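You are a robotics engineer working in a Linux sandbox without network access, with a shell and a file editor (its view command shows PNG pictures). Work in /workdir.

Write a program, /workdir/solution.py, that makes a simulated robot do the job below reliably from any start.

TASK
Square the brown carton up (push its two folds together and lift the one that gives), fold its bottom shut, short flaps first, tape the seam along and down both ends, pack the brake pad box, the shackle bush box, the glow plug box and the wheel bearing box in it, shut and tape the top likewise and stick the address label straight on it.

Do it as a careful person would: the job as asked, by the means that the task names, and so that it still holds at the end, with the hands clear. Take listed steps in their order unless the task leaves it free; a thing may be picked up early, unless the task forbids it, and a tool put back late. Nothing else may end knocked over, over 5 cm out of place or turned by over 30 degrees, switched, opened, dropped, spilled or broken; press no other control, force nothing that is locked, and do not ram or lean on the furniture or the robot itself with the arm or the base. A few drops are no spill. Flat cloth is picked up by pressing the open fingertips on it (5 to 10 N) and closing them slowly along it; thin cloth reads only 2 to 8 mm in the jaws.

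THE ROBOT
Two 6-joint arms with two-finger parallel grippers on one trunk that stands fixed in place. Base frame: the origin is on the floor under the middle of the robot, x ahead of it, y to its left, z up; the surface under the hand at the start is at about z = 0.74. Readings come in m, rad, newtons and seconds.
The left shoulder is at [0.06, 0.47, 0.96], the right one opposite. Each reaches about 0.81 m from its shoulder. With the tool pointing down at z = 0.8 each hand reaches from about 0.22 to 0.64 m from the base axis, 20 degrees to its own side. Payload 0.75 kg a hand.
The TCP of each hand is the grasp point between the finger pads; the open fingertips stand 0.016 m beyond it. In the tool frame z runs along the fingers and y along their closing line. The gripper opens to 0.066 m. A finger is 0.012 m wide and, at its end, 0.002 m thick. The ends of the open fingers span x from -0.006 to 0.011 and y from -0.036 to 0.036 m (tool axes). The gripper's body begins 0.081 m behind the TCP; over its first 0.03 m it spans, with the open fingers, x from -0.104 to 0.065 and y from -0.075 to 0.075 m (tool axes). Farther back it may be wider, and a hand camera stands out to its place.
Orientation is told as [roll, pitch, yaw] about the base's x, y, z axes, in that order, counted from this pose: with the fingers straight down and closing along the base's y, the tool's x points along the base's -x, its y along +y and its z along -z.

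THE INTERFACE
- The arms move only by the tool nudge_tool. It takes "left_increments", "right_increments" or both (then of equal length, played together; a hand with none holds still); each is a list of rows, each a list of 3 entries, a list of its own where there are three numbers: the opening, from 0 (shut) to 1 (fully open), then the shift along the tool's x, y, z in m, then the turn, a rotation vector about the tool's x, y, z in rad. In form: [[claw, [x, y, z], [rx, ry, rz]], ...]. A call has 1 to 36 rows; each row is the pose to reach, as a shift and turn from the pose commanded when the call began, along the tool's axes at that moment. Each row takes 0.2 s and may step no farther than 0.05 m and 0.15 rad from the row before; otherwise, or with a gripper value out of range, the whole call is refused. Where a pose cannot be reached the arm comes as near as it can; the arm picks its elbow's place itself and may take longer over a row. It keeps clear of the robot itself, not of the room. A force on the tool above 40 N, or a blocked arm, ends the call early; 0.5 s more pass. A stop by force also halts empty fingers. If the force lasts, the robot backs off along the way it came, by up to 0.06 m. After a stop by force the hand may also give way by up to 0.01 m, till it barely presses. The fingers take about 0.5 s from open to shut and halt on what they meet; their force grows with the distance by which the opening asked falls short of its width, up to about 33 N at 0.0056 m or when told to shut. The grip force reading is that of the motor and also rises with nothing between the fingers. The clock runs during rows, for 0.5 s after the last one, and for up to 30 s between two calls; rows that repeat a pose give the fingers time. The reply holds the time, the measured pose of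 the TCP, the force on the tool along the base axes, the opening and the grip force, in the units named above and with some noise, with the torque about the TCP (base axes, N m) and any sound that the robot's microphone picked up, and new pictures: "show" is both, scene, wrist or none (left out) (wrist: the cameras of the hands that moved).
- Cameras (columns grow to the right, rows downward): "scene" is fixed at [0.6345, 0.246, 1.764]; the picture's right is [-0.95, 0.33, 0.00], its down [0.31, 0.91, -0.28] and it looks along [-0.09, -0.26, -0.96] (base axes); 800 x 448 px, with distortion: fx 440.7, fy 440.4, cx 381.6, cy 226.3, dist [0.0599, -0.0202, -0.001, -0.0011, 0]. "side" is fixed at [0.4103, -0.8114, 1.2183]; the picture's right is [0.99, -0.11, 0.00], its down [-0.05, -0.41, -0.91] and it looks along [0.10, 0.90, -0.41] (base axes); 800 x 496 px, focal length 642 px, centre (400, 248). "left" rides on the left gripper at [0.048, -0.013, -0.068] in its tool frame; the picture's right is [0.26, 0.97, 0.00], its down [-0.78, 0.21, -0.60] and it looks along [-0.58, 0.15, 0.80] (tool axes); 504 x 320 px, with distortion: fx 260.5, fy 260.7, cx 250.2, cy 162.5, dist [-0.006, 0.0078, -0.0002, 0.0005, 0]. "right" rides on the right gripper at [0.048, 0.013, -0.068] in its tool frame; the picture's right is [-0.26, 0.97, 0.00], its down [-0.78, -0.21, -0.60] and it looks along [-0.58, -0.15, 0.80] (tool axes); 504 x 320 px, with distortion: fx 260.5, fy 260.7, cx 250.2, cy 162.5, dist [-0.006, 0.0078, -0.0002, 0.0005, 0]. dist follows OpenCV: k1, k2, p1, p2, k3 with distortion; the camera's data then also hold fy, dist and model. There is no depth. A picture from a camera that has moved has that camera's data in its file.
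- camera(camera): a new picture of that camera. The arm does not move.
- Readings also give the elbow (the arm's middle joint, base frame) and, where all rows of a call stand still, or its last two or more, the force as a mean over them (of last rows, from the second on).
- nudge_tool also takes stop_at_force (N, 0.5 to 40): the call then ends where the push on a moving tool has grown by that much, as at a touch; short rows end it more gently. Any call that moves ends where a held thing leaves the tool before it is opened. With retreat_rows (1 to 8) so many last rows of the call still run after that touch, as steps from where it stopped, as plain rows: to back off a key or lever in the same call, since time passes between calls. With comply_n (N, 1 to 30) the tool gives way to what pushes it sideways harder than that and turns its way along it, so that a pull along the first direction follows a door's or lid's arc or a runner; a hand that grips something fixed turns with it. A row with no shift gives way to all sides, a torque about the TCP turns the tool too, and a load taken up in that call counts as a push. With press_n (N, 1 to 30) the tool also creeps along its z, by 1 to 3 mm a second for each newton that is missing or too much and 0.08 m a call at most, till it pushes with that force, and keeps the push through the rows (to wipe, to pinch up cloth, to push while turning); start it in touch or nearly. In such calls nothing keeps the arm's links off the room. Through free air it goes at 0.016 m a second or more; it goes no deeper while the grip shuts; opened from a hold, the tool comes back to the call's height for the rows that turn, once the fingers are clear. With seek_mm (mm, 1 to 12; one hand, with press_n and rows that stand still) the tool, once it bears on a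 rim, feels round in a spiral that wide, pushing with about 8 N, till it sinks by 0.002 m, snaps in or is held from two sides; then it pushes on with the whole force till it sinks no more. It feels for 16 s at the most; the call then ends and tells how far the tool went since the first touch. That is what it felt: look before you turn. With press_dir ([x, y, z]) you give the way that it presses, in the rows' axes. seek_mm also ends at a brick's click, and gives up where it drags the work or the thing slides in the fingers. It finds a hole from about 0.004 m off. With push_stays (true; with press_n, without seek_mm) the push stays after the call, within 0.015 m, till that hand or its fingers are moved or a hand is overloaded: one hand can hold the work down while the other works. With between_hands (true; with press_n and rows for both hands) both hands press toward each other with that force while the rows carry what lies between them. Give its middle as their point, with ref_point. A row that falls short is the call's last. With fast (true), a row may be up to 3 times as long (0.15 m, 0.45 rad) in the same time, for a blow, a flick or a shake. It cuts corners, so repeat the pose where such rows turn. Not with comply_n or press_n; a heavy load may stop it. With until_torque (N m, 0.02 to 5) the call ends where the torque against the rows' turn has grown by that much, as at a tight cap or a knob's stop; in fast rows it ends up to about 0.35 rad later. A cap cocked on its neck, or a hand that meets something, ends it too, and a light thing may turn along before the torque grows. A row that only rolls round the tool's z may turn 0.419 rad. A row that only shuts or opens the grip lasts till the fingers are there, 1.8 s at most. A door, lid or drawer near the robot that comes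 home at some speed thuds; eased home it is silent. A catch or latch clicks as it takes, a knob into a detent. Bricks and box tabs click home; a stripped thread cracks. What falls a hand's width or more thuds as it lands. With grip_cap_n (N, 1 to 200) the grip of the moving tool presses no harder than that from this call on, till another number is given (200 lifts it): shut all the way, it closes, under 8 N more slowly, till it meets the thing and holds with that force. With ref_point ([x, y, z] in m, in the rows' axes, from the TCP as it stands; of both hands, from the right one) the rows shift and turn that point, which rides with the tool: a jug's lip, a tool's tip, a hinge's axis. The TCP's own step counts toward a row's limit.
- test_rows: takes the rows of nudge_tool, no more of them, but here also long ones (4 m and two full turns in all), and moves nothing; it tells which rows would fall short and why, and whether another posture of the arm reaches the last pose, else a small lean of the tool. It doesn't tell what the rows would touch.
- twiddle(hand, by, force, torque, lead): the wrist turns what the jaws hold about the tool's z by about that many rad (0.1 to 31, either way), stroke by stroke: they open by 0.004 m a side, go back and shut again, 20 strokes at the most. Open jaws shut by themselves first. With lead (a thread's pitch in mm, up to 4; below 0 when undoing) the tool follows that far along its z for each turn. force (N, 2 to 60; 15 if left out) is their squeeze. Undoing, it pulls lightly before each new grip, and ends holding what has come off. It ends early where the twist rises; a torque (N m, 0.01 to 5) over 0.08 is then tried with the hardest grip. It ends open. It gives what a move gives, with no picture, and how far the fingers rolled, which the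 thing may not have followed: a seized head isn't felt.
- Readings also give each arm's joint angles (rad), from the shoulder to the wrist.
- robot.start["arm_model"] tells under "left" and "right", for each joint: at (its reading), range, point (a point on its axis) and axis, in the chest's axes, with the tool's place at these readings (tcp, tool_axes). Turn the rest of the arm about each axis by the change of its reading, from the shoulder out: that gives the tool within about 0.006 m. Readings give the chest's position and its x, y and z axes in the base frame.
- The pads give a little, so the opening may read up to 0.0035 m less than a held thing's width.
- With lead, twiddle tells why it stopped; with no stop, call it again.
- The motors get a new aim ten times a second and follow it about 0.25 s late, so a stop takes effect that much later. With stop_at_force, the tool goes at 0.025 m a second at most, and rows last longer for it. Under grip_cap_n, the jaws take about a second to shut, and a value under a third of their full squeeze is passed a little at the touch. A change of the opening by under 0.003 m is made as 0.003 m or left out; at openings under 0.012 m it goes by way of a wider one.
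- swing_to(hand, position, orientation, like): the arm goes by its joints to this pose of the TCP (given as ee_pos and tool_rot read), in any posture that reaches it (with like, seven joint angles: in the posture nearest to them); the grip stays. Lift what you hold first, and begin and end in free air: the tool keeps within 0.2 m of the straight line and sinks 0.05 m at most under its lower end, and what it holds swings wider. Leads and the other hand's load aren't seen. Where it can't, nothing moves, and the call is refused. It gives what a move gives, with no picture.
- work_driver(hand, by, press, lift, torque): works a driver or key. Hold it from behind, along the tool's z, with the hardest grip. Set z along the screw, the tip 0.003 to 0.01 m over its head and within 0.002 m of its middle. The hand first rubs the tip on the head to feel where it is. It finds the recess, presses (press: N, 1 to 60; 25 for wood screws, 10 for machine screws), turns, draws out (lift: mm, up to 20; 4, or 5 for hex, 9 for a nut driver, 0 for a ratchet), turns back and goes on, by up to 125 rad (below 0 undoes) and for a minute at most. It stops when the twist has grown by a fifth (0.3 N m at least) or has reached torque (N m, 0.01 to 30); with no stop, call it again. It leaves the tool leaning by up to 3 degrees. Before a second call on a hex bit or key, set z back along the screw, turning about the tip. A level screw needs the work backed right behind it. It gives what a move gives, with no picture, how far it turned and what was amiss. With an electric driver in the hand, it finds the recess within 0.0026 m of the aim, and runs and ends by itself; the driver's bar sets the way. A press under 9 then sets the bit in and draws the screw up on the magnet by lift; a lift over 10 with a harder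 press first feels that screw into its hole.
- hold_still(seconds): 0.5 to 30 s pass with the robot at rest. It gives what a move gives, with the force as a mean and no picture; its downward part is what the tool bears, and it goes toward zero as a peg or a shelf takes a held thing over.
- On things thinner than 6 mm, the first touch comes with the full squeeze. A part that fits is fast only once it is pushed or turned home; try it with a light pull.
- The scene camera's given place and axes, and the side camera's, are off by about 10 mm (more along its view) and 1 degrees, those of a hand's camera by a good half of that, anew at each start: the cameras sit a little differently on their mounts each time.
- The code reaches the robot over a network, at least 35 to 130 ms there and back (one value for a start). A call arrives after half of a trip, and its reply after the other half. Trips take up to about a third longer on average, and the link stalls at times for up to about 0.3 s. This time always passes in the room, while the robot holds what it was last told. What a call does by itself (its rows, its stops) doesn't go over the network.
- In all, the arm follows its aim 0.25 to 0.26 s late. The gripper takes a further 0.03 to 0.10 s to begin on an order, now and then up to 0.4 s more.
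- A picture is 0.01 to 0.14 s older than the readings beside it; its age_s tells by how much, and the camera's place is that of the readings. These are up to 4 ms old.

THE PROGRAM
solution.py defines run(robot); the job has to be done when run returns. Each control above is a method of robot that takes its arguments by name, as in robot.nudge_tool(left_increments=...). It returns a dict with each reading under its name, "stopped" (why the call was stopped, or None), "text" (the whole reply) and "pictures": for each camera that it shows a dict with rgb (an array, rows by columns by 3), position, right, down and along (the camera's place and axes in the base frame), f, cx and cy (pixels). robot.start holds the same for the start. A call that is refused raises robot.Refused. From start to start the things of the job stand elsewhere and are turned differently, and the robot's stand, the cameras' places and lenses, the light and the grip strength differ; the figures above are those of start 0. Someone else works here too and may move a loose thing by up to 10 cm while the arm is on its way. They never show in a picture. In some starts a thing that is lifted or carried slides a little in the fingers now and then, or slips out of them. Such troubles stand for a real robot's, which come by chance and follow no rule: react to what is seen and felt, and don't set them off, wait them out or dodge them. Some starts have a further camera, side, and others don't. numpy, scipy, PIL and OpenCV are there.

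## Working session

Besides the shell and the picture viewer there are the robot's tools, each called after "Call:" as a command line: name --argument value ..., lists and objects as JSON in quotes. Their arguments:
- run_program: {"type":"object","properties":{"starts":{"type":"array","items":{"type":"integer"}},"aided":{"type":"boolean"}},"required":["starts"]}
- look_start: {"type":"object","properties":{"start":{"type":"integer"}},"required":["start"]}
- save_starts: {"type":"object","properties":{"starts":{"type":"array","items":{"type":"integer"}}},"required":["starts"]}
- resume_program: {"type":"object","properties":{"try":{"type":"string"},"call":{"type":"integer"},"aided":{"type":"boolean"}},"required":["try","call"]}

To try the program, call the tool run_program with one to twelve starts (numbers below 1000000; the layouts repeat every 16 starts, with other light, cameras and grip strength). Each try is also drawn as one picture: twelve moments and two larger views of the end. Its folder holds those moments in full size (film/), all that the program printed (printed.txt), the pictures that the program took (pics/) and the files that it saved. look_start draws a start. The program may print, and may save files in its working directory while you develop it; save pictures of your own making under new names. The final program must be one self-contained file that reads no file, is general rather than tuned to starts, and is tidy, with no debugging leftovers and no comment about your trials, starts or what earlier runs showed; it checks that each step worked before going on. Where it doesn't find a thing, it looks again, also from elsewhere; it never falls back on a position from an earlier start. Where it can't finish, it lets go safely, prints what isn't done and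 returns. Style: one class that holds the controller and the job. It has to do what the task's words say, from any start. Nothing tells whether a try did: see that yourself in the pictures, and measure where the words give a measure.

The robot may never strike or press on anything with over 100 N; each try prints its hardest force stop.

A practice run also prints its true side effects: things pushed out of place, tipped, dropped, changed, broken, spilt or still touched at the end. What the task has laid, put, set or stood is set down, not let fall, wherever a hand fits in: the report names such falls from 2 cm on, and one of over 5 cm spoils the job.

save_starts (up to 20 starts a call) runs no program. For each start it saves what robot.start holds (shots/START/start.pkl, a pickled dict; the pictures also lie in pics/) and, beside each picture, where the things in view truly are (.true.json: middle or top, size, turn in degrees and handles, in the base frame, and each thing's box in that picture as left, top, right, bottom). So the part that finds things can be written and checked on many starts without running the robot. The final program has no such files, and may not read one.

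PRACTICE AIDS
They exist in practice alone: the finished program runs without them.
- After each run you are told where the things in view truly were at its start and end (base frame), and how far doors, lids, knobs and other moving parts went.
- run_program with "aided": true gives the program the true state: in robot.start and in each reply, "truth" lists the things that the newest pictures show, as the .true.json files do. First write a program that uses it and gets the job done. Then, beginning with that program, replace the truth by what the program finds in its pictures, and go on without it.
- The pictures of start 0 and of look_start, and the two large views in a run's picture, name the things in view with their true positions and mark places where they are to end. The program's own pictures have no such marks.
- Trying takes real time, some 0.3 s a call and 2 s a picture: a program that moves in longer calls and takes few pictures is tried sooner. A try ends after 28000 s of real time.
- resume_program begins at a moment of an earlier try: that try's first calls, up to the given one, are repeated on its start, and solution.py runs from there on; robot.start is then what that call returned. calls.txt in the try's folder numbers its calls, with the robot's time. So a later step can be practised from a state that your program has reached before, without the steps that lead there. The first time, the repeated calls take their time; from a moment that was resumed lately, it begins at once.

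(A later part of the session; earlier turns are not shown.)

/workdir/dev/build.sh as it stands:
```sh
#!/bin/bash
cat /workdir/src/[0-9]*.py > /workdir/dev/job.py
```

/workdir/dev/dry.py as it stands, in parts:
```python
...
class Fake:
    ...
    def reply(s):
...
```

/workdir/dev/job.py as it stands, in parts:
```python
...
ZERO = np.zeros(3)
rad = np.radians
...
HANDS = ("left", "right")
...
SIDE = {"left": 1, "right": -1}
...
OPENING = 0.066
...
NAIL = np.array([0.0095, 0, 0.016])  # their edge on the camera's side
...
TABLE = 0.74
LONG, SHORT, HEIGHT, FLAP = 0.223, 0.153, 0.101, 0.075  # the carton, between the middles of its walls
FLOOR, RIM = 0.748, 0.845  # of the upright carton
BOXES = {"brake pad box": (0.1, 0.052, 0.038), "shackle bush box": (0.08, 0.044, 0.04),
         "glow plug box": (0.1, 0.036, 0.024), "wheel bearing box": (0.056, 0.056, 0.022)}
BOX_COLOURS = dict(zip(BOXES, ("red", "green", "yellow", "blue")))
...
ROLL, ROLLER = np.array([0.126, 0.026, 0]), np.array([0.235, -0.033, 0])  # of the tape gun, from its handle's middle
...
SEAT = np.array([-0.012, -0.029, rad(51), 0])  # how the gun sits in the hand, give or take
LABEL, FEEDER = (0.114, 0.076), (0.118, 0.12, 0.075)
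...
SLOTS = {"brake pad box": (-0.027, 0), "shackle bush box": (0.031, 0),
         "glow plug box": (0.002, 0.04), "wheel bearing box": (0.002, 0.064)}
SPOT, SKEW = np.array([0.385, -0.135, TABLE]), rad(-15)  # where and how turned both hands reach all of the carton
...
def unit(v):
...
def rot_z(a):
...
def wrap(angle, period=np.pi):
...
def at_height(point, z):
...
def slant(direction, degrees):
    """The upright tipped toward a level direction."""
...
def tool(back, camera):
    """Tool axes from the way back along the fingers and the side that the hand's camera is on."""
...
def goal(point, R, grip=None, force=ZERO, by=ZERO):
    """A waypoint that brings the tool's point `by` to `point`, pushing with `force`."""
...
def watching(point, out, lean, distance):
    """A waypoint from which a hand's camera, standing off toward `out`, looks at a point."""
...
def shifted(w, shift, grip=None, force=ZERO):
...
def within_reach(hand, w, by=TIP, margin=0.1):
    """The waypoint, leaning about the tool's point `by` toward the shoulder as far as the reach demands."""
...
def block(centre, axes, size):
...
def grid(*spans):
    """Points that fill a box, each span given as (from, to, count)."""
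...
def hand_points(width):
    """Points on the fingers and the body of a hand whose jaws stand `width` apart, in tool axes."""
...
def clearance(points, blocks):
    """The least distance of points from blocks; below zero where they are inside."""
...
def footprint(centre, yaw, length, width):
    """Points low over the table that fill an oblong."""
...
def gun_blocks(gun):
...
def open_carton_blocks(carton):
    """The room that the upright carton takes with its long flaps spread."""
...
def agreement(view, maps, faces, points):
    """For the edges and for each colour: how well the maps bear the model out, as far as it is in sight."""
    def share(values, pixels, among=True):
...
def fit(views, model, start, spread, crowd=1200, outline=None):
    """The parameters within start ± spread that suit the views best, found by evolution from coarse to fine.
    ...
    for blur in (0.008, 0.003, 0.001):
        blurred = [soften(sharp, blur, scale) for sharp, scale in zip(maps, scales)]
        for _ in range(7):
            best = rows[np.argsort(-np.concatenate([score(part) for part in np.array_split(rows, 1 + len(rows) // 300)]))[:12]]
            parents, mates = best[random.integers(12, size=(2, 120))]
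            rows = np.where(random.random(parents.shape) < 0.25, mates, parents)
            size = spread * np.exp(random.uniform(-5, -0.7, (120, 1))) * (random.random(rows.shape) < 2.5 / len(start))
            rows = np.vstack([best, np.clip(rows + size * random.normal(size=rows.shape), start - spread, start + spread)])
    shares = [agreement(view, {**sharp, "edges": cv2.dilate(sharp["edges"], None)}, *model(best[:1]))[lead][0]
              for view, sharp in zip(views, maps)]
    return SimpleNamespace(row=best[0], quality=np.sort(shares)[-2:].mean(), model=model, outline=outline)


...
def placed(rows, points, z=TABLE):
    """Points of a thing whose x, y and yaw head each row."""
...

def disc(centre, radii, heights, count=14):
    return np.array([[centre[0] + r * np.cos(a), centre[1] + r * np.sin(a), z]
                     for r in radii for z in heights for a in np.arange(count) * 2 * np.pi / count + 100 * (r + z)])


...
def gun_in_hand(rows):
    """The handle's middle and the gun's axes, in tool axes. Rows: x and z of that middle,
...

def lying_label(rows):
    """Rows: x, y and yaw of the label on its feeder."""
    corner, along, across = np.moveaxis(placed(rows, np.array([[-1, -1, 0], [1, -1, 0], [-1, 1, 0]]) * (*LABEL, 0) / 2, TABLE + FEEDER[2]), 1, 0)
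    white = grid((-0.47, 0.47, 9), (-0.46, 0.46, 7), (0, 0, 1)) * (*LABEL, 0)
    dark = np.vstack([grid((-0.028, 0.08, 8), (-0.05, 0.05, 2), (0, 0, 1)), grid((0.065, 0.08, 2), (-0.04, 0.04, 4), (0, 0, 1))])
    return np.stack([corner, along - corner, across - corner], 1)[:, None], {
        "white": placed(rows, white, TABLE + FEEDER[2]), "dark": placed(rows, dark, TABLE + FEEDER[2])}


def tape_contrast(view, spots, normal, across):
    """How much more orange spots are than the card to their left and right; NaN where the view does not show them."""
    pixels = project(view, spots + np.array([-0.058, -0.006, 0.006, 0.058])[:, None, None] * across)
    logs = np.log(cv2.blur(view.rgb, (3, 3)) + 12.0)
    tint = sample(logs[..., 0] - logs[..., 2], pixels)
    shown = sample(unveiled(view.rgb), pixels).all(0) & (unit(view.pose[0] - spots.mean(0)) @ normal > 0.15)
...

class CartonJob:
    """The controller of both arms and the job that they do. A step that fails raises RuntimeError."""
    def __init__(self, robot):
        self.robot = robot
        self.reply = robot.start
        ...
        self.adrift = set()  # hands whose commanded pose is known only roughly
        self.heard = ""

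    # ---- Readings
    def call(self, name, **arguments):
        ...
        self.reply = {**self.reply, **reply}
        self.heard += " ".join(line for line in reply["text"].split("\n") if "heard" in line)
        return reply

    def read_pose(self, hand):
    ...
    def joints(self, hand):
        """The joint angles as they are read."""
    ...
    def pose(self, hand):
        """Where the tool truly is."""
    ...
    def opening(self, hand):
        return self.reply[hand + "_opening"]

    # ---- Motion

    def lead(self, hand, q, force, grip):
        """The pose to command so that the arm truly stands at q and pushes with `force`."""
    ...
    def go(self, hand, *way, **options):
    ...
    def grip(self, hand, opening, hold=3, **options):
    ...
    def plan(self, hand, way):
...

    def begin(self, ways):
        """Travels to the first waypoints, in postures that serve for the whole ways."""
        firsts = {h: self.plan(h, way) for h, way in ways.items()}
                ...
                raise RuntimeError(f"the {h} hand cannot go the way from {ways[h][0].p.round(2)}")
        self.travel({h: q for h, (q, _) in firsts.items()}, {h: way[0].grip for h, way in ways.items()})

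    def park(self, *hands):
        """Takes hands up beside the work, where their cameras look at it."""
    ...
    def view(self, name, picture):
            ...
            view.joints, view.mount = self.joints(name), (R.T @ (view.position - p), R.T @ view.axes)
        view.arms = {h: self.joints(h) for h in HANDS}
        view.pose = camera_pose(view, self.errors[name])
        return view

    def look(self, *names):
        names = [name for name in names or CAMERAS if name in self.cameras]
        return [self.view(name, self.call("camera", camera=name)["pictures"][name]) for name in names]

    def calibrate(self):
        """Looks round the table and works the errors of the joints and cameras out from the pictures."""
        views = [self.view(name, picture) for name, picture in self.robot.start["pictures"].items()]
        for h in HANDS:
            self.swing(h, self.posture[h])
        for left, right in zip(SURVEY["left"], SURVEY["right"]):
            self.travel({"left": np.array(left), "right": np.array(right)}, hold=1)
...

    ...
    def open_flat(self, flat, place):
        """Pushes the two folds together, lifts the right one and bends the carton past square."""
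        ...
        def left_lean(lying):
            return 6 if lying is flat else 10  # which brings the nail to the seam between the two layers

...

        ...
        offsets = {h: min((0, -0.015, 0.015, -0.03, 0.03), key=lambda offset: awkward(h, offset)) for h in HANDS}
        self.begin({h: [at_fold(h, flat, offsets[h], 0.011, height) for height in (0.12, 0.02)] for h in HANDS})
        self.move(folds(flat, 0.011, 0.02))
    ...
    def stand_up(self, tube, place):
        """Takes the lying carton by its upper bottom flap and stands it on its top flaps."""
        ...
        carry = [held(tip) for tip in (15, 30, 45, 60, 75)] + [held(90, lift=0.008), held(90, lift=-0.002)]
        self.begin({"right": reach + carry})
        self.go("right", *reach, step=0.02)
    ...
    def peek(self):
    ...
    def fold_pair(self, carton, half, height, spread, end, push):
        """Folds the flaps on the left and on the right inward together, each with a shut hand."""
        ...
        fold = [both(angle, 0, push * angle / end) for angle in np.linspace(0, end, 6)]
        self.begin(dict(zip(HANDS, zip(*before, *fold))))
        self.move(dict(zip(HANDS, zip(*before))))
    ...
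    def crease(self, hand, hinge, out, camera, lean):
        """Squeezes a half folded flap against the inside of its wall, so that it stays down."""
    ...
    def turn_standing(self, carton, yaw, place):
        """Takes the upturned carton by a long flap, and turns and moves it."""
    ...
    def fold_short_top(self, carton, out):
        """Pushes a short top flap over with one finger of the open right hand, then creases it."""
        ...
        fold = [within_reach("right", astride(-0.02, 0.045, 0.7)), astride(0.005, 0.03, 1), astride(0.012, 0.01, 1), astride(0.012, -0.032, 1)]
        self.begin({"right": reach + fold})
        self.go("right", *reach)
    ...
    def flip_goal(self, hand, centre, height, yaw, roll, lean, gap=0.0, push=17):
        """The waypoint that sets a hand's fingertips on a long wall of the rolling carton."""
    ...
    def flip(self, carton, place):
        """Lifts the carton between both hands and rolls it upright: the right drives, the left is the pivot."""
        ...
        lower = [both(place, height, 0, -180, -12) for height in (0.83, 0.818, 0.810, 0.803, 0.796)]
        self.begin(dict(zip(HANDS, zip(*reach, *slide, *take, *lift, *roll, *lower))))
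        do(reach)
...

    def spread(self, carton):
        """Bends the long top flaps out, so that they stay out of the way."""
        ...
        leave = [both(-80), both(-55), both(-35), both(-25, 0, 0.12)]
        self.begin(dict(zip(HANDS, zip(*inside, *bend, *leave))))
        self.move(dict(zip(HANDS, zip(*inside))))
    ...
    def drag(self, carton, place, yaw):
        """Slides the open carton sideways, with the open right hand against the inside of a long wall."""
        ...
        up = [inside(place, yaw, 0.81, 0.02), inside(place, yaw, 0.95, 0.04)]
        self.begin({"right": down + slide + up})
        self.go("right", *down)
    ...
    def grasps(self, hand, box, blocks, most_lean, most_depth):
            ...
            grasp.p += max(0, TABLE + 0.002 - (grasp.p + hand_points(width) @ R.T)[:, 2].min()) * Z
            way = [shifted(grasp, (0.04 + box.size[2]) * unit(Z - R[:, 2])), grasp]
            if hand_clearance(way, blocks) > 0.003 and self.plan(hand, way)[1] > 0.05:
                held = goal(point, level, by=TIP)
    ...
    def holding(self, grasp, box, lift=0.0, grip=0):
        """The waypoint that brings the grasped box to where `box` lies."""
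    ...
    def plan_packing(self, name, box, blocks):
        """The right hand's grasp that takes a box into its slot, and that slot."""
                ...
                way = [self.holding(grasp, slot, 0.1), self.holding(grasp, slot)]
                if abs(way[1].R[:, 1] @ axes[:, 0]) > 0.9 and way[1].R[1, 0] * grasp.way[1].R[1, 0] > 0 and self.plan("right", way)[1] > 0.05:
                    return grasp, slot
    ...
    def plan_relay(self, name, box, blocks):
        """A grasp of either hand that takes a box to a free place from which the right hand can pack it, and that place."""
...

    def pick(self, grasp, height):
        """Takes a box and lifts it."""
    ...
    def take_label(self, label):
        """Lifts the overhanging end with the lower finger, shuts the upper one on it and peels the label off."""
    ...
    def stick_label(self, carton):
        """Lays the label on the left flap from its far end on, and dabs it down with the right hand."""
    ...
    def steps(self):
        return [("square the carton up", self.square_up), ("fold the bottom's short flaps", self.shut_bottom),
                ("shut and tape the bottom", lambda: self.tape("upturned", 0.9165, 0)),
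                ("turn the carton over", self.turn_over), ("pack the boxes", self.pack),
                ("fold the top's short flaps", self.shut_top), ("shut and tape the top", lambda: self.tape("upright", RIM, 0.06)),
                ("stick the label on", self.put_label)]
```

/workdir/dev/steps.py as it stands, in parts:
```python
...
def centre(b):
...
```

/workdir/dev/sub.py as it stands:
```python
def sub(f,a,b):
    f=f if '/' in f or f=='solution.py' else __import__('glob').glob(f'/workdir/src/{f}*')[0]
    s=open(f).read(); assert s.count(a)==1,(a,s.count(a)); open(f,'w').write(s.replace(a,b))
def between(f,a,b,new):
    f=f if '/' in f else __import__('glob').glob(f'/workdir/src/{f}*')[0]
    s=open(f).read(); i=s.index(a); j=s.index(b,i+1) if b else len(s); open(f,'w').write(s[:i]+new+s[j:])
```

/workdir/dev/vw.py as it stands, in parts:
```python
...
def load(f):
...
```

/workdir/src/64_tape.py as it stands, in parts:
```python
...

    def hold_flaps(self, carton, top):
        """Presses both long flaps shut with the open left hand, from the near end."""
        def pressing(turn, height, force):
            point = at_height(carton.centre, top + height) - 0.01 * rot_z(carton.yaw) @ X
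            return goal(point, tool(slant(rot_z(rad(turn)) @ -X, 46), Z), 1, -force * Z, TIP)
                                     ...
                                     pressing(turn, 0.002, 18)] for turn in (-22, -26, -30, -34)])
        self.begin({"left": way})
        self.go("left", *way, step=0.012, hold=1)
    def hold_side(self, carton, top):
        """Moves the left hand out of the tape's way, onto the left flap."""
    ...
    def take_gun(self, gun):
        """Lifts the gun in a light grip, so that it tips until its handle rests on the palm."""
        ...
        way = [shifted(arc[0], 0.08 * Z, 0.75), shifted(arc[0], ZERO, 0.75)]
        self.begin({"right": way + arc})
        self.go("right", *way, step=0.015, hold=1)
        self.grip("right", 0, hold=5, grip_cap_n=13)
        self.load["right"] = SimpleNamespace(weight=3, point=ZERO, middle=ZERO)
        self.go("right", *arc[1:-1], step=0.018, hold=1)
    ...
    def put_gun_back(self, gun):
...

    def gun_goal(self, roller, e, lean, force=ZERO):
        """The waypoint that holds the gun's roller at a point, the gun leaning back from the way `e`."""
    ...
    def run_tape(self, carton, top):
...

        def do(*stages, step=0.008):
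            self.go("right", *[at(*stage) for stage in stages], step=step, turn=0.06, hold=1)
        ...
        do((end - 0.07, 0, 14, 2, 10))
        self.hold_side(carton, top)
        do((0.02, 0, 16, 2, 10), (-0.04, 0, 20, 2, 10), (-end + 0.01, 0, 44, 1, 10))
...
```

```bash
cd /workdir && cat > src/50_find.py <<'EOF'

    # ---- Finding things

    def look_round(self, point, turn):
        """Pictures of a point from another side, by the hands that are free and reach there."""
        ways = {h: [within_reach(h, watching(at_height(point, max(point[2], 0.81)), SIDE[h] * rot_z(rad(turn)) @ Y, 10, 0.42))]
                for h in HANDS if not self.load[h]}
        ways = {h: way for h, way in ways.items() if self.plan(h, way)[1] > 0.03}
        if not ways:
            return []
        self.begin(ways, hold=1)
        views = self.look(*ways, "scene")
        self.park(*ways)
        return views

    def seek(self, name, searches, point, sure=0.7, views=None):
        """Tries the searches till one is sure of its find; failing that, with pictures from other sides as well."""
        views = views or self.look()
        for turn in (35, -25, 70, None):
            for search in searches:
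                found = search(views)
                if found.quality > sure:
                    return found
            views = views + (self.look_round(point, turn) if turn else [])
        raise RuntimeError(f"the {name} is not to be seen")

    def confirm(self, thing, *hands):
        """Makes sure that a thing has not been moved while the hands were on their way."""
        views, free = self.look(*hands, "scene"), np.zeros(len(thing.row))
        free[:3] = 0.11, 0.11, 0.5
        here = fit(views, thing.model, thing.row, free / 20, 100)
        if here.quality < 0.65 and fit(views, thing.model, thing.row, free, 2500).quality > here.quality + 0.15:
            raise RuntimeError("the thing has been moved")

    def find_lying(self):
        """The carton on its side, flat or opened; its centre is that of its upper long wall."""
        carton = self.seek("carton", [partial(fit, model=lying_carton, start=[0.42, -0.12, 0, rad(shear)], crowd=4000,
                                              spread=[0.16, 0.22, 0.7, rad(play)]) for shear, play in ((90, 28), (32, 30))], SPOT)
        carton.yaw, carton.shear = carton.row[2:]
        carton.centre = at_height(carton.row, TABLE) - 0.15 * np.cos(carton.shear) * rot_z(carton.yaw) @ Y
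        return carton

    def find_carton(self, rim, place, yaw):
        """The standing carton, expected at a place, with the angles of its long and of its short flaps."""
        def search(wider):
            return partial(fit, model=partial(standing_carton, rim=rim), start=np.r_[place[:2], yaw, rad([90, 15, 50, 15, 50])],
                           spread=np.r_[wider * np.array([0.04, 0.04, 0.2]), 0.14, rad([80, 65, 80, 65])], crowd=1500 * wider)

        carton = self.carton = self.seek("carton", [search(1), search(3)], at_height(place, rim), 0.66)
        carton.centre, carton.yaw, carton.rim = at_height(carton.row, TABLE), carton.row[2], rim
        carton.long_flaps, carton.short_flaps = np.degrees(carton.row[4::2]), np.degrees(carton.row[5::2])
        return carton

    def see_carton(self):
        return self.find_carton(self.carton.rim, self.carton.centre, self.carton.yaw)

    def find_box(self, name, views=None):
        """A box on the table, on whichever face it lies."""
        def search(views, size):
            rough = fit(views, partial(colour_patch, size=size, colour=BOX_COLOURS[name]), [0.49, 0.08], [0.29, 0.36], 1500)
            return fit(views, partial(lying_box, size=size, colour=BOX_COLOURS[name]), [*rough.row, 0, TABLE], [0.04, 0.04, 1.7, 0], 600)

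        sizes = np.array(BOXES[name])[[[0, 1, 2], [0, 2, 1], [1, 2, 0]]]
        return box_found(self.seek(name, [partial(search, size=size) for size in sizes], np.array([0.45, 0.1, TABLE]), 0.72, views))

    def find_gun(self):
        area = np.array([0.47, -0.45, 0.76])
        self.begin({"right": [watching(area, -Y, 0, 0.42)]}, hold=1)
        gun = self.seek("tape gun", [partial(fit, model=lying_gun, start=[0.38, -0.45, 0], spread=[0.15, 0.22, turn], crowd=crowd)
                                     for turn, crowd in ((0.5, 3000), (1.6, 9000))], area, 0.75)
        gun.centre, gun.yaw = at_height(gun.row, TABLE), gun.row[2]
        return gun

    def find_label(self, views=None):
        label = self.seek("label", [partial(fit, model=lying_label, start=[0.4, 0.24, 0], spread=[0.19, 0.22, 0.8], crowd=4000)],
                          np.array([0.4, 0.24, TABLE]), 0.75, views)
        label.centre, label.yaw = at_height(label.row, TABLE + FEEDER[2]), label.row[2]
        return label

    def is_taped(self):
        """Whether tape runs all along the seam and down both ends of the shut carton."""
        carton = self.see_carton()
        (e, n, _), top = rot_z(carton.yaw).T, at_height(carton.centre, carton.rim + 0.002)
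        views = self.look() + self.look_round(top, 25)
        stretches = [(top + np.outer(np.linspace(-0.1, 0.1, 11), e), Z)] + [
            (top + (LONG / 2 + 0.002) * out - np.outer([0.012, 0.024], Z), out) for out in (e, -e)]
        contrasts = [np.ma.masked_invalid([tape_contrast(view, spots, normal, n) for view in views]) for spots, normal in stretches]
        return all((contrast.mean(0) > 0.22).filled(True).all() for contrast in contrasts)

    def is_packed(self, name):
        carton = self.see_carton()
        along, height = SLOTS[name]
        start = [*(carton.centre + along * rot_z(carton.yaw) @ X)[:2], carton.yaw + np.pi / 2, FLOOR + height]
        found = fit(self.look(), partial(lying_box, size=np.array(BOXES[name]), colour=BOX_COLOURS[name]), start, [0.06, 0.04, 1.6, 0.01])
        return found.shares[BOX_COLOURS[name]] > 0.25

    def is_labelled(self):
        carton = self.see_carton()
        found = fit(self.look(), stuck_label, [*carton.centre[:2], carton.yaw], [0.06, 0.06, 0.6])
        return found.shares["white"] > 0.5 and abs(found.row[2] - carton.yaw) < rad(10)

    def survey(self):
        """Calibrates, finds everything that the job needs and chooses where to work."""
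        views = self.calibrate()
        self.edge = fit(views, table_edge, [0.26], [0.08], 100).row[0]
        views = [view for view in views if view.name in ("left", "scene")]
        self.label = self.find_label(views)
        self.boxes = {name: self.find_box(name, views) for name in BOXES}
        self.gun_rest = self.find_gun()
        ahead = np.clip(self.edge + 0.103 - SPOT[0], 0, 0.01)
        self.spot = self.roomiest([SPOT + [ahead, 0.6 * ahead - aside, 0] for aside in (0, 0.01, 0.02)], lambda place: np.vstack(
            [footprint(place, yaw, LONG, SHORT) for yaw in (np.pi / 2, np.pi / 4, SKEW)]))

    def surroundings(self, but=None):
        """What stands near the work, as blocks."""
        axes = rot_z(self.label.yaw)
        feeder = block(at_height(self.label.centre, TABLE) + 0.014 * axes[:, 0], axes, [0.142, 0.12, 0.152])
        platform = block([0, 0, 0.79], np.eye(3), [0.36, 1.2, 0.08])
        return [box for name, box in self.boxes.items() if name != but] + gun_blocks(self.gun_rest) + [feeder, platform]

    def roomiest(self, places, points):
        """The first place where `points(place)` keep well clear of the surroundings, else the best one."""
        blocks = self.surroundings()
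        return max(places, key=lambda place: min(clearance(points(place), blocks), 0.02))

EOF
cat > src/90_job.py <<'EOF'

    # ---- The job

    def square_up(self):
        def room(place):
            w = goal(place + 0.115 * Y, tool(slant(Y, 24), -Y), by=NAIL)
            return np.vstack([footprint(place, 0, 0.25, LONG), w.p + hand_points(0) @ w.R.T])

        self.open_flat(self.find_lying(), self.roomiest([np.array([0.455, y, TABLE]) for y in (-0.13, -0.145, -0.16, -0.175)], room))

    def fold_bottom_ends(self):
        self.fold_pair(self.see_carton(), LONG / 2, UPTURNED - 0.0045, 0, 100, 4)
        self.park()
        carton = self.see_carton()
        for h, lean in (("left", 20), ("right", 10)):
            out = SIDE[h] * rot_z(wrap(carton.yaw, np.pi / 2)) @ Y
            self.crease(h, at_height(carton.centre, UPTURNED - 0.0045) + LONG / 2 * out, out, SIDE[h] * np.cross(Z, out), lean)
            self.park(h)

    def fold_top_ends(self):
        carton = self.see_carton()
        for end in (1, -1):
            self.fold_short_top(carton, end * rot_z(carton.yaw) @ X)

    def fold_sides(self):
        carton = self.see_carton()
        self.fold_pair(carton, SHORT / 2, carton.rim, 0.06 if carton.long_flaps.min() < -12 else 0, 90, 6)

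    def tape(self):
        carton = self.see_carton()
        self.gun_rest = self.find_gun()
        self.take_gun(self.gun_rest)
        self.measure_gun(carton)
        self.hold_flaps(carton)
        self.run_tape(carton)
        self.put_gun_back(self.gun_rest)
        self.go("left", shifted(self.aim["left"], 0.06 * Z + 0.04 * Y))

    def turn_over(self):
        def room(place):
            low = [self.flip_goal("right", place, *pose) for pose in ((0.853, 0, 0, 12, 0.008), (0.803, 0, -180, -12))]
            low.append(self.flip_goal("left", place, 0.803, 0, 0, 50, 0.02))
            return np.vstack([footprint(place, 0, LONG + 0.04, SHORT)] + [w.p + hand_points(OPENING * w.grip) @ w.R.T for w in low])

        places = [np.array([self.spot[0], -0.12 + aside, TABLE]) for aside in sorted(np.arange(-0.04, 0.041, 0.01), key=abs)]
        self.flip(self.see_carton(), self.roomiest(places, room))

    def packing_place(self):
        places = [np.array([self.spot[0], y, TABLE]) for y in (-0.24, -0.22, -0.2, -0.18)]
        return self.roomiest(places, lambda place: footprint(place, 0, LONG, SHORT + 0.02))

    def pack(self, name):
        if not (self.move_box(name) or self.move_box(name)):
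            raise RuntimeError(f"the {name} is not within the right hand's reach yet")

    def put_label(self):
        carton = self.see_carton()
        self.begin({"left": [watching(self.label.centre, Y, 0, 0.28)]}, hold=1)
        self.label = self.find_label()
        self.take_label(self.label)
        self.stick_label(carton)

    def stands(self, rim, place, yaw, play=1):
        carton = self.find_carton(rim, place, yaw)
        return np.linalg.norm(carton.centre - place) < 0.025 * play and abs(carton.yaw - yaw) < rad(7) * play

    def steps(self):
        """What is to be done, how it is done, and how to see that it is."""
        def shut(side, fold_ends):
            return [(f"fold the {side}'s short flaps", fold_ends, lambda: self.see_carton().short_flaps.min() > 60),
                    (f"fold the {side}'s long flaps", self.fold_sides, lambda: self.see_carton().long_flaps.min() > 25),
                    (f"tape the {side}", self.tape, self.is_taped)]

        bottom = shut("bottom", self.fold_bottom_ends)
        bottom.insert(1, ("turn the carton lengthwise", lambda: self.turn_standing(self.see_carton(), SKEW, self.spot),
                          lambda: self.stands(UPTURNED, self.spot, SKEW)))
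        return [("look the table over", self.survey, lambda: self.spot is not None),
                ("square the carton up", self.square_up, lambda: self.find_lying().shear > rad(75)),
                ("stand the carton on its top", lambda: self.stand_up(self.find_lying(), self.spot),
                 lambda: self.stands(UPTURNED, self.spot, np.pi / 2, 3)),
                *bottom,
                ("turn the carton over", self.turn_over, lambda: self.find_carton(RIM, self.spot, 0).long_flaps.max() < 25),
                ("spread the top's long flaps", lambda: self.spread(self.see_carton()), lambda: self.see_carton().long_flaps.max() < -30),
                ("make room for packing", lambda: self.drag(self.see_carton(), self.packing_place(), 0),
                 lambda: self.stands(RIM, self.packing_place(), 0, 1.5)),
                *[(f"pack the {name}", partial(self.pack, name), partial(self.is_packed, name)) for name in BOXES],
                ("bring the carton back", lambda: self.drag(self.see_carton(), self.spot, SKEW), lambda: self.stands(RIM, self.spot, SKEW)),
                *shut("top", self.fold_top_ends),
                ("stick the label on", self.put_label, self.is_labelled)]

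    def withdraw(self):
        """Sets down what the hands hold and takes them clear of the work."""
        troubles = RuntimeError, self.robot.Refused
        with suppress(*troubles):
            if self.load["right"]:
                self.go("right", within_reach("right", shifted(self.aim["right"], 0.05 * Z - 0.03 * X)))
                self.put_gun_back(self.gun_rest)
            if self.carried and self.holds(self.carried[0].hand, self.carried[0].width):
                self.set_down(*self.carried, 0.96)
        self.carried = self.load["right"] = None
        for h in HANDS:
            with suppress(*troubles):
                self.grip(h, min(1, (self.opening(h) + 0.012) / OPENING), grip_cap_n=200)
                back = shifted(self.aim[h], -0.025 * self.aim[h].R[:, 2])
                self.go(h, *[within_reach(h, shifted(back, rise * max(0, 1.02 - back.p[2]) * Z)) for rise in (0, 0.3, 0.6, 1)])
        with suppress(*troubles):
            self.park()

    def accomplish(self, task, act, done):
        """Does a step, again if it does not show as done; tells whether it does in the end."""
        for self.attempt in range(4):
            try:
                act()
                self.park()
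            except (RuntimeError, self.robot.Refused) as trouble:
                print(f"{task}: {trouble}")
                self.withdraw()
            with suppress(RuntimeError, self.robot.Refused):
                if done():
                    return True
        return False

    def work(self):
        steps = self.steps()
        while steps and self.accomplish(*steps[0]):
            steps.pop(0)
        print("Not done: " + ", ".join(task for task, _, _ in steps) if steps else "The carton is packed, taped and labelled.")


def run(robot):
    CartonJob(robot).work()
EOF
cat > /tmp/e.py <<'EOF'
import sys; sys.path.insert(0,'/workdir/dev')
from sub import *
sub('00','FLOOR, RIM = 0.748, 0.845  # of the upright carton','FLOOR, RIM, UPTURNED = 0.748, 0.845, 0.9165  # heights in the upright carton, and of the rim of the upturned one')
sub('30','''    shares = [agreement(view, {**sharp, "edges": cv2.dilate(sharp["edges"], None)}, *model(best[:1]))[lead][0]
              for view, sharp in zip(views, maps)]
    return SimpleNamespace(row=best[0], quality=np.sort(shares)[-2:].mean(), model=model, outline=outline)
''','''    each = [agreement(view, {**sharp, "edges": cv2.dilate(sharp["edges"], None)}, *model(best[:1])) for view, sharp in zip(views, maps)]
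    shares = {name: np.sort([share[name][0] for share in each])[-2:].mean() for name in each[0]}
    return SimpleNamespace(model=model, row=best[0], shares=shares, quality=shares[lead])
''')
sub('30','def disc(centre','''def box_found(found):
    """The block that a fit of lying_box stands for."""
    size = found.model.keywords["size"]
    return SimpleNamespace(**vars(found), **vars(block(at_height(found.row, found.row[3] + size[2] / 2), rot_z(found.row[2]), size)))


def disc(centre''')
between('30','def lying_label','def tape_contrast','''def stuck_label(rows, z=RIM + 0.002):
    """Rows: x, y and yaw of the label."""
    corner, along, across = np.moveaxis(placed(rows, np.array([[-1, -1, 0], [1, -1, 0], [-1, 1, 0]]) * (*LABEL, 0) / 2, z), 1, 0)
    white = grid((-0.47, 0.47, 9), (-0.46, 0.46, 7), (0, 0, 1)) * (*LABEL, 0)
    return np.stack([corner, along - corner, across - corner], 1)[:, None], {"white": placed(rows, white, z)}


def lying_label(rows):
    """The same on its feeder."""
    faces, points = stuck_label(rows, TABLE + FEEDER[2])
    dark = np.vstack([grid((-0.028, 0.08, 8), (-0.05, 0.05, 2), (0, 0, 1)), grid((0.065, 0.08, 2), (-0.04, 0.04, 4), (0, 0, 1))])
    return faces, {**points, "dark": placed(rows, dark, TABLE + FEEDER[2])}


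''')
# control
sub('40','''        self.heard = ""
''','''        self.views = {}  # the pictures taken since the last move
        self.spot = self.edge = self.label = self.gun_rest = self.gun = self.carton = self.carried = None
        self.boxes, self.attempt = {}, 0
''')
sub('40','''        self.heard += " ".join(line for line in reply["text"].split("\\n") if "heard" in line)
''','''        if name != "camera":
            self.views = {}
''')
sub('40','''        return self.reply[hand + "_opening"]
''','''        return self.reply[hand + "_opening"]

    def holds(self, hand, width):
        return -0.008 < self.opening(hand) - width < 0.006
''')
sub('40','''    def begin(self, ways):
        """Travels to the first waypoints, in postures that serve for the whole ways."""''','''    def begin(self, ways, thing=None, hold=0):
        """Travels to the first waypoints, in postures that serve for the whole ways, and sees that the thing is still there."""''')
sub('40','''{h: way[0].grip for h, way in ways.items()})
''','''{h: way[0].grip for h, way in ways.items()}, hold)
        if thing:
            self.confirm(thing, *ways)
''')
sub('40','''        view.arms = {h: self.joints(h) for h in HANDS}
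''','')
sub('40','''        return [self.view(name, self.call("camera", camera=name)["pictures"][name]) for name in names]
''','''        for name in names:
            if name not in self.views:
                self.views[name] = self.view(name, self.call("camera", camera=name)["pictures"][name])
        return [self.views[name] for name in names]
''')
sub('40','''        for h in HANDS:
            self.posture[h] = self.posture[h] + self.errors[h][:6]
''','''        for h in HANDS:
            self.posture[h] = self.joints(h) + self.errors[h][:6]
''')
# squaring
sub('60','return 6 if lying is flat else 10  #','return 6 if lying is flat else (10, 14, 7, 12)[self.attempt]  #')
sub('60','''for height in (0.12, 0.02)] for h in HANDS})''','''for height in (0.12, 0.02)] for h in HANDS}, flat)''')
sub('60','''self.begin({"right": reach + carry})''','''self.begin({"right": reach + carry}, tube)''')
sub('62','''self.begin(dict(zip(HANDS, zip(*before, *fold))))''','''self.begin(dict(zip(HANDS, zip(*before, *fold))), carton)''')
sub('62','''self.begin({"right": reach + carry})''','''self.begin({"right": reach + carry}, carton)''')
sub('62','''self.begin({"right": reach + fold})''','''self.begin({"right": reach + fold}, carton)''')
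sub('66','''*lift, *roll, *lower))))''','''*lift, *roll, *lower))), carton)''')
sub('66','''*bend, *leave))))''','''*bend, *leave))), carton)''')
sub('66','''down + slide + up})''','''down + slide + up}, carton)''')
# taping
s=open('/workdir/src/64_tape.py').read()
s=s.replace('(self, carton, top)','(self, carton)').replace('hold_side(carton, top)','hold_side(carton)').replace('top + height','carton.rim + 0.002 + height')
open('/workdir/src/64_tape.py','w').write(s)
sub('64','''        self.begin({"right": way + arc})
        self.go("right", *way, step=0.015, hold=1)
        self.grip("right", 0, hold=5, grip_cap_n=13)
''','''        self.begin({"right": way + arc}, gun)
        self.go("right", *way, step=0.015, hold=1)
        self.grip("right", 0, hold=5, grip_cap_n=13)
        if not self.holds("right", 0.024):
            raise RuntimeError("the tape gun is not in the jaws")
''')
between('64','    def gun_goal','        def do(*stages','''    def seat_gun(self, row):
        middle, axes = (part[0] for part in gun_in_hand(row[None]))
        self.gun = SimpleNamespace(axes=axes, roller=middle + axes @ ROLLER)
        self.load["right"] = SimpleNamespace(weight=4, point=self.gun.roller, middle=middle + axes @ [0.093, 0.018, 0])

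    def gun_goal(self, carton, along, height, lean, pull=0, press=0, aside=0):
        """The waypoint that holds the gun's roller over the seam, the gun leaning back toward the robot."""
        e, n, _ = rot_z(carton.yaw).T
        down, ahead = -slant(-e, lean), slant(e, 90 - lean)
        R = np.column_stack([down, ahead, np.cross(down, ahead)]) @ self.gun.axes.T
        roller = at_height(carton.centre, carton.rim + 0.014 + height) + along * e + aside * n
        return goal(roller, R, 0, -pull * e - press * Z, self.gun.roller)

    def measure_gun(self, carton):
        """Holds the gun up as for taping, and sees with the left hand's camera how it sits in the jaws."""
        self.seat_gun(SEAT)
        beside, over = self.gun_goal(carton, 0.085, 0.08, 15, aside=-0.24), self.gun_goal(carton, 0.04, 0.08, 15)
        self.begin({"right": [beside, over, self.gun_goal(carton, -LONG / 2, -0.058, 50)]})
        self.go("right", over, hold=1)
        views = []
        for turn, lean in ((-20, 70), (45, 55)):
            self.begin({"left": [watching(at_height(self.spot, carton.rim + 0.16), rot_z(rad(turn)) @ Y, lean, 0.33)]}, hold=1)
            views += self.look("left")
        p, R = self.pose("right")
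        found = fit(views, partial(held_gun, p=p, R=R), SEAT, [0.02, 0.02, rad(9), rad(4)])
        self.park("left")
        self.go("right", beside)
        if found.quality < 0.45:
            raise RuntimeError("the tape gun does not sit in the jaws as it should")
        self.seat_gun(found.row)

    def run_tape(self, carton):
        end, at = LONG / 2 + 0.0135, partial(self.gun_goal, carton)

''')
# packing
sub('70','''            way = [shifted(grasp, (0.04 + box.size[2]) * unit(Z - R[:, 2])), grasp]
''','''            over = shifted(grasp, (0.04 + box.size[2]) * unit(Z - R[:, 2]))
            way = [within_reach(hand, shifted(over, 0.04 * Z + 0.035 * R[:, 0])), over, grasp]
''')
sub('70','grasp.way[1].R[1, 0] > 0','grasp.way[2].R[1, 0] > 0')
between('70','    def pick(self','','''    def pick(self, name, grasp, height):
        """Looks at a box from close by, corrects the grasp by what that shows, takes the box and lifts it."""
        def raised(w):
            return within_reach(hand, shifted(w, max(0, height - w.p[2]) * Z))

        hand, box = grasp.hand, self.boxes.pop(name)
        self.begin({hand: [raised(grasp.way[0])] + grasp.way})
        self.go(hand, grasp.way[0], hold=1)
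        model = partial(lying_box, size=box.size, colour=BOX_COLOURS[name])
        start = [*box.centre[:2], np.arctan2(*box.axes[1::-1, 0]), TABLE]
        seen = box_found(fit(self.look(hand), model, start, [0.016, 0.016, 0.2, 0], 300, BOX_COLOURS[name] + " white"))
        if seen.quality < 0.6:
            raise RuntimeError(f"the {name} is not where it was")
        turn = seen.axes @ box.axes.T
        over, down = (goal(seen.centre + turn @ (w.p - box.centre), turn @ w.R, w.grip) for w in grasp.way[1:])
        self.go(hand, over, down, step=0.015, hold=1)
        self.grip(hand, 0)
        self.peek()
        if not self.holds(hand, grasp.width):
            raise RuntimeError(f"the {name} is not in the jaws")
        self.carried = grasp, seen
        self.go(hand, shifted(over, ZERO, 0), raised(shifted(over, ZERO, 0)), step=0.02)

    def set_down(self, grasp, place, height):
        hand, down = grasp.hand, self.holding(grasp, place)
        above = within_reach(hand, shifted(down, (height - down.p[2]) * Z))
        self.begin({hand: [above, down]})
        self.go(hand, shifted(down, 0.02 * Z), step=0.02)
        with suppress(RuntimeError):  # the box has come to rest early
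            self.go(hand, shifted(down, -0.001 * Z), step=0.008, hold=1)
        self.peek()
        self.carried = None
        self.grip(hand, min(1, (self.opening(hand) + 0.009) / OPENING), hold=2)
        self.go(hand, shifted(self.aim[hand], 0.03 * Z), shifted(above, ZERO, self.aim[hand].grip), step=0.02)

    def move_box(self, name):
        """Takes a box one stage on: into the carton if the right hand reaches it, else to where it does."""
        box = self.boxes[name] = self.boxes.get(name) or self.find_box(name)
        blocks = self.surroundings(name) + open_carton_blocks(self.carton)
        packing = self.plan_packing(name, box, blocks)
        grasp, place = packing or self.plan_relay(name, box, blocks)
        height = 0.96 if packing else 0.9
        self.pick(name, grasp, height)
        self.set_down(grasp, place, height)
        if not packing:
            self.boxes[name] = place
            self.park(grasp.hand)
        return bool(packing)
''')
sub('80','self.begin({"left": way})','self.begin({"left": way}, label)')
EOF
python3 /tmp/e.py; bash dev/build.sh; grep -n "edge" src/[6-9]*.py | cut -c1-170; grep -h "take_gun" runs/125*/log.txt | grep -o "o0.0[0-9]*" | sort | uniq -c
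```

```text
src/60_square.py:17:            np.arange(self.edge + 0.08, 0.46, 0.015), np.arange(-0.04, 0.041, 0.01), range(-12, 21, 4))), key=lambda pose: cost(*pose))
src/70_pack.py:55:                if outline[:, 0].min() > self.edge + 0.005 and clearance(outline, blocks) > 0.015)
     31 o0.022
      1 o0.023
     16 o0.050
```

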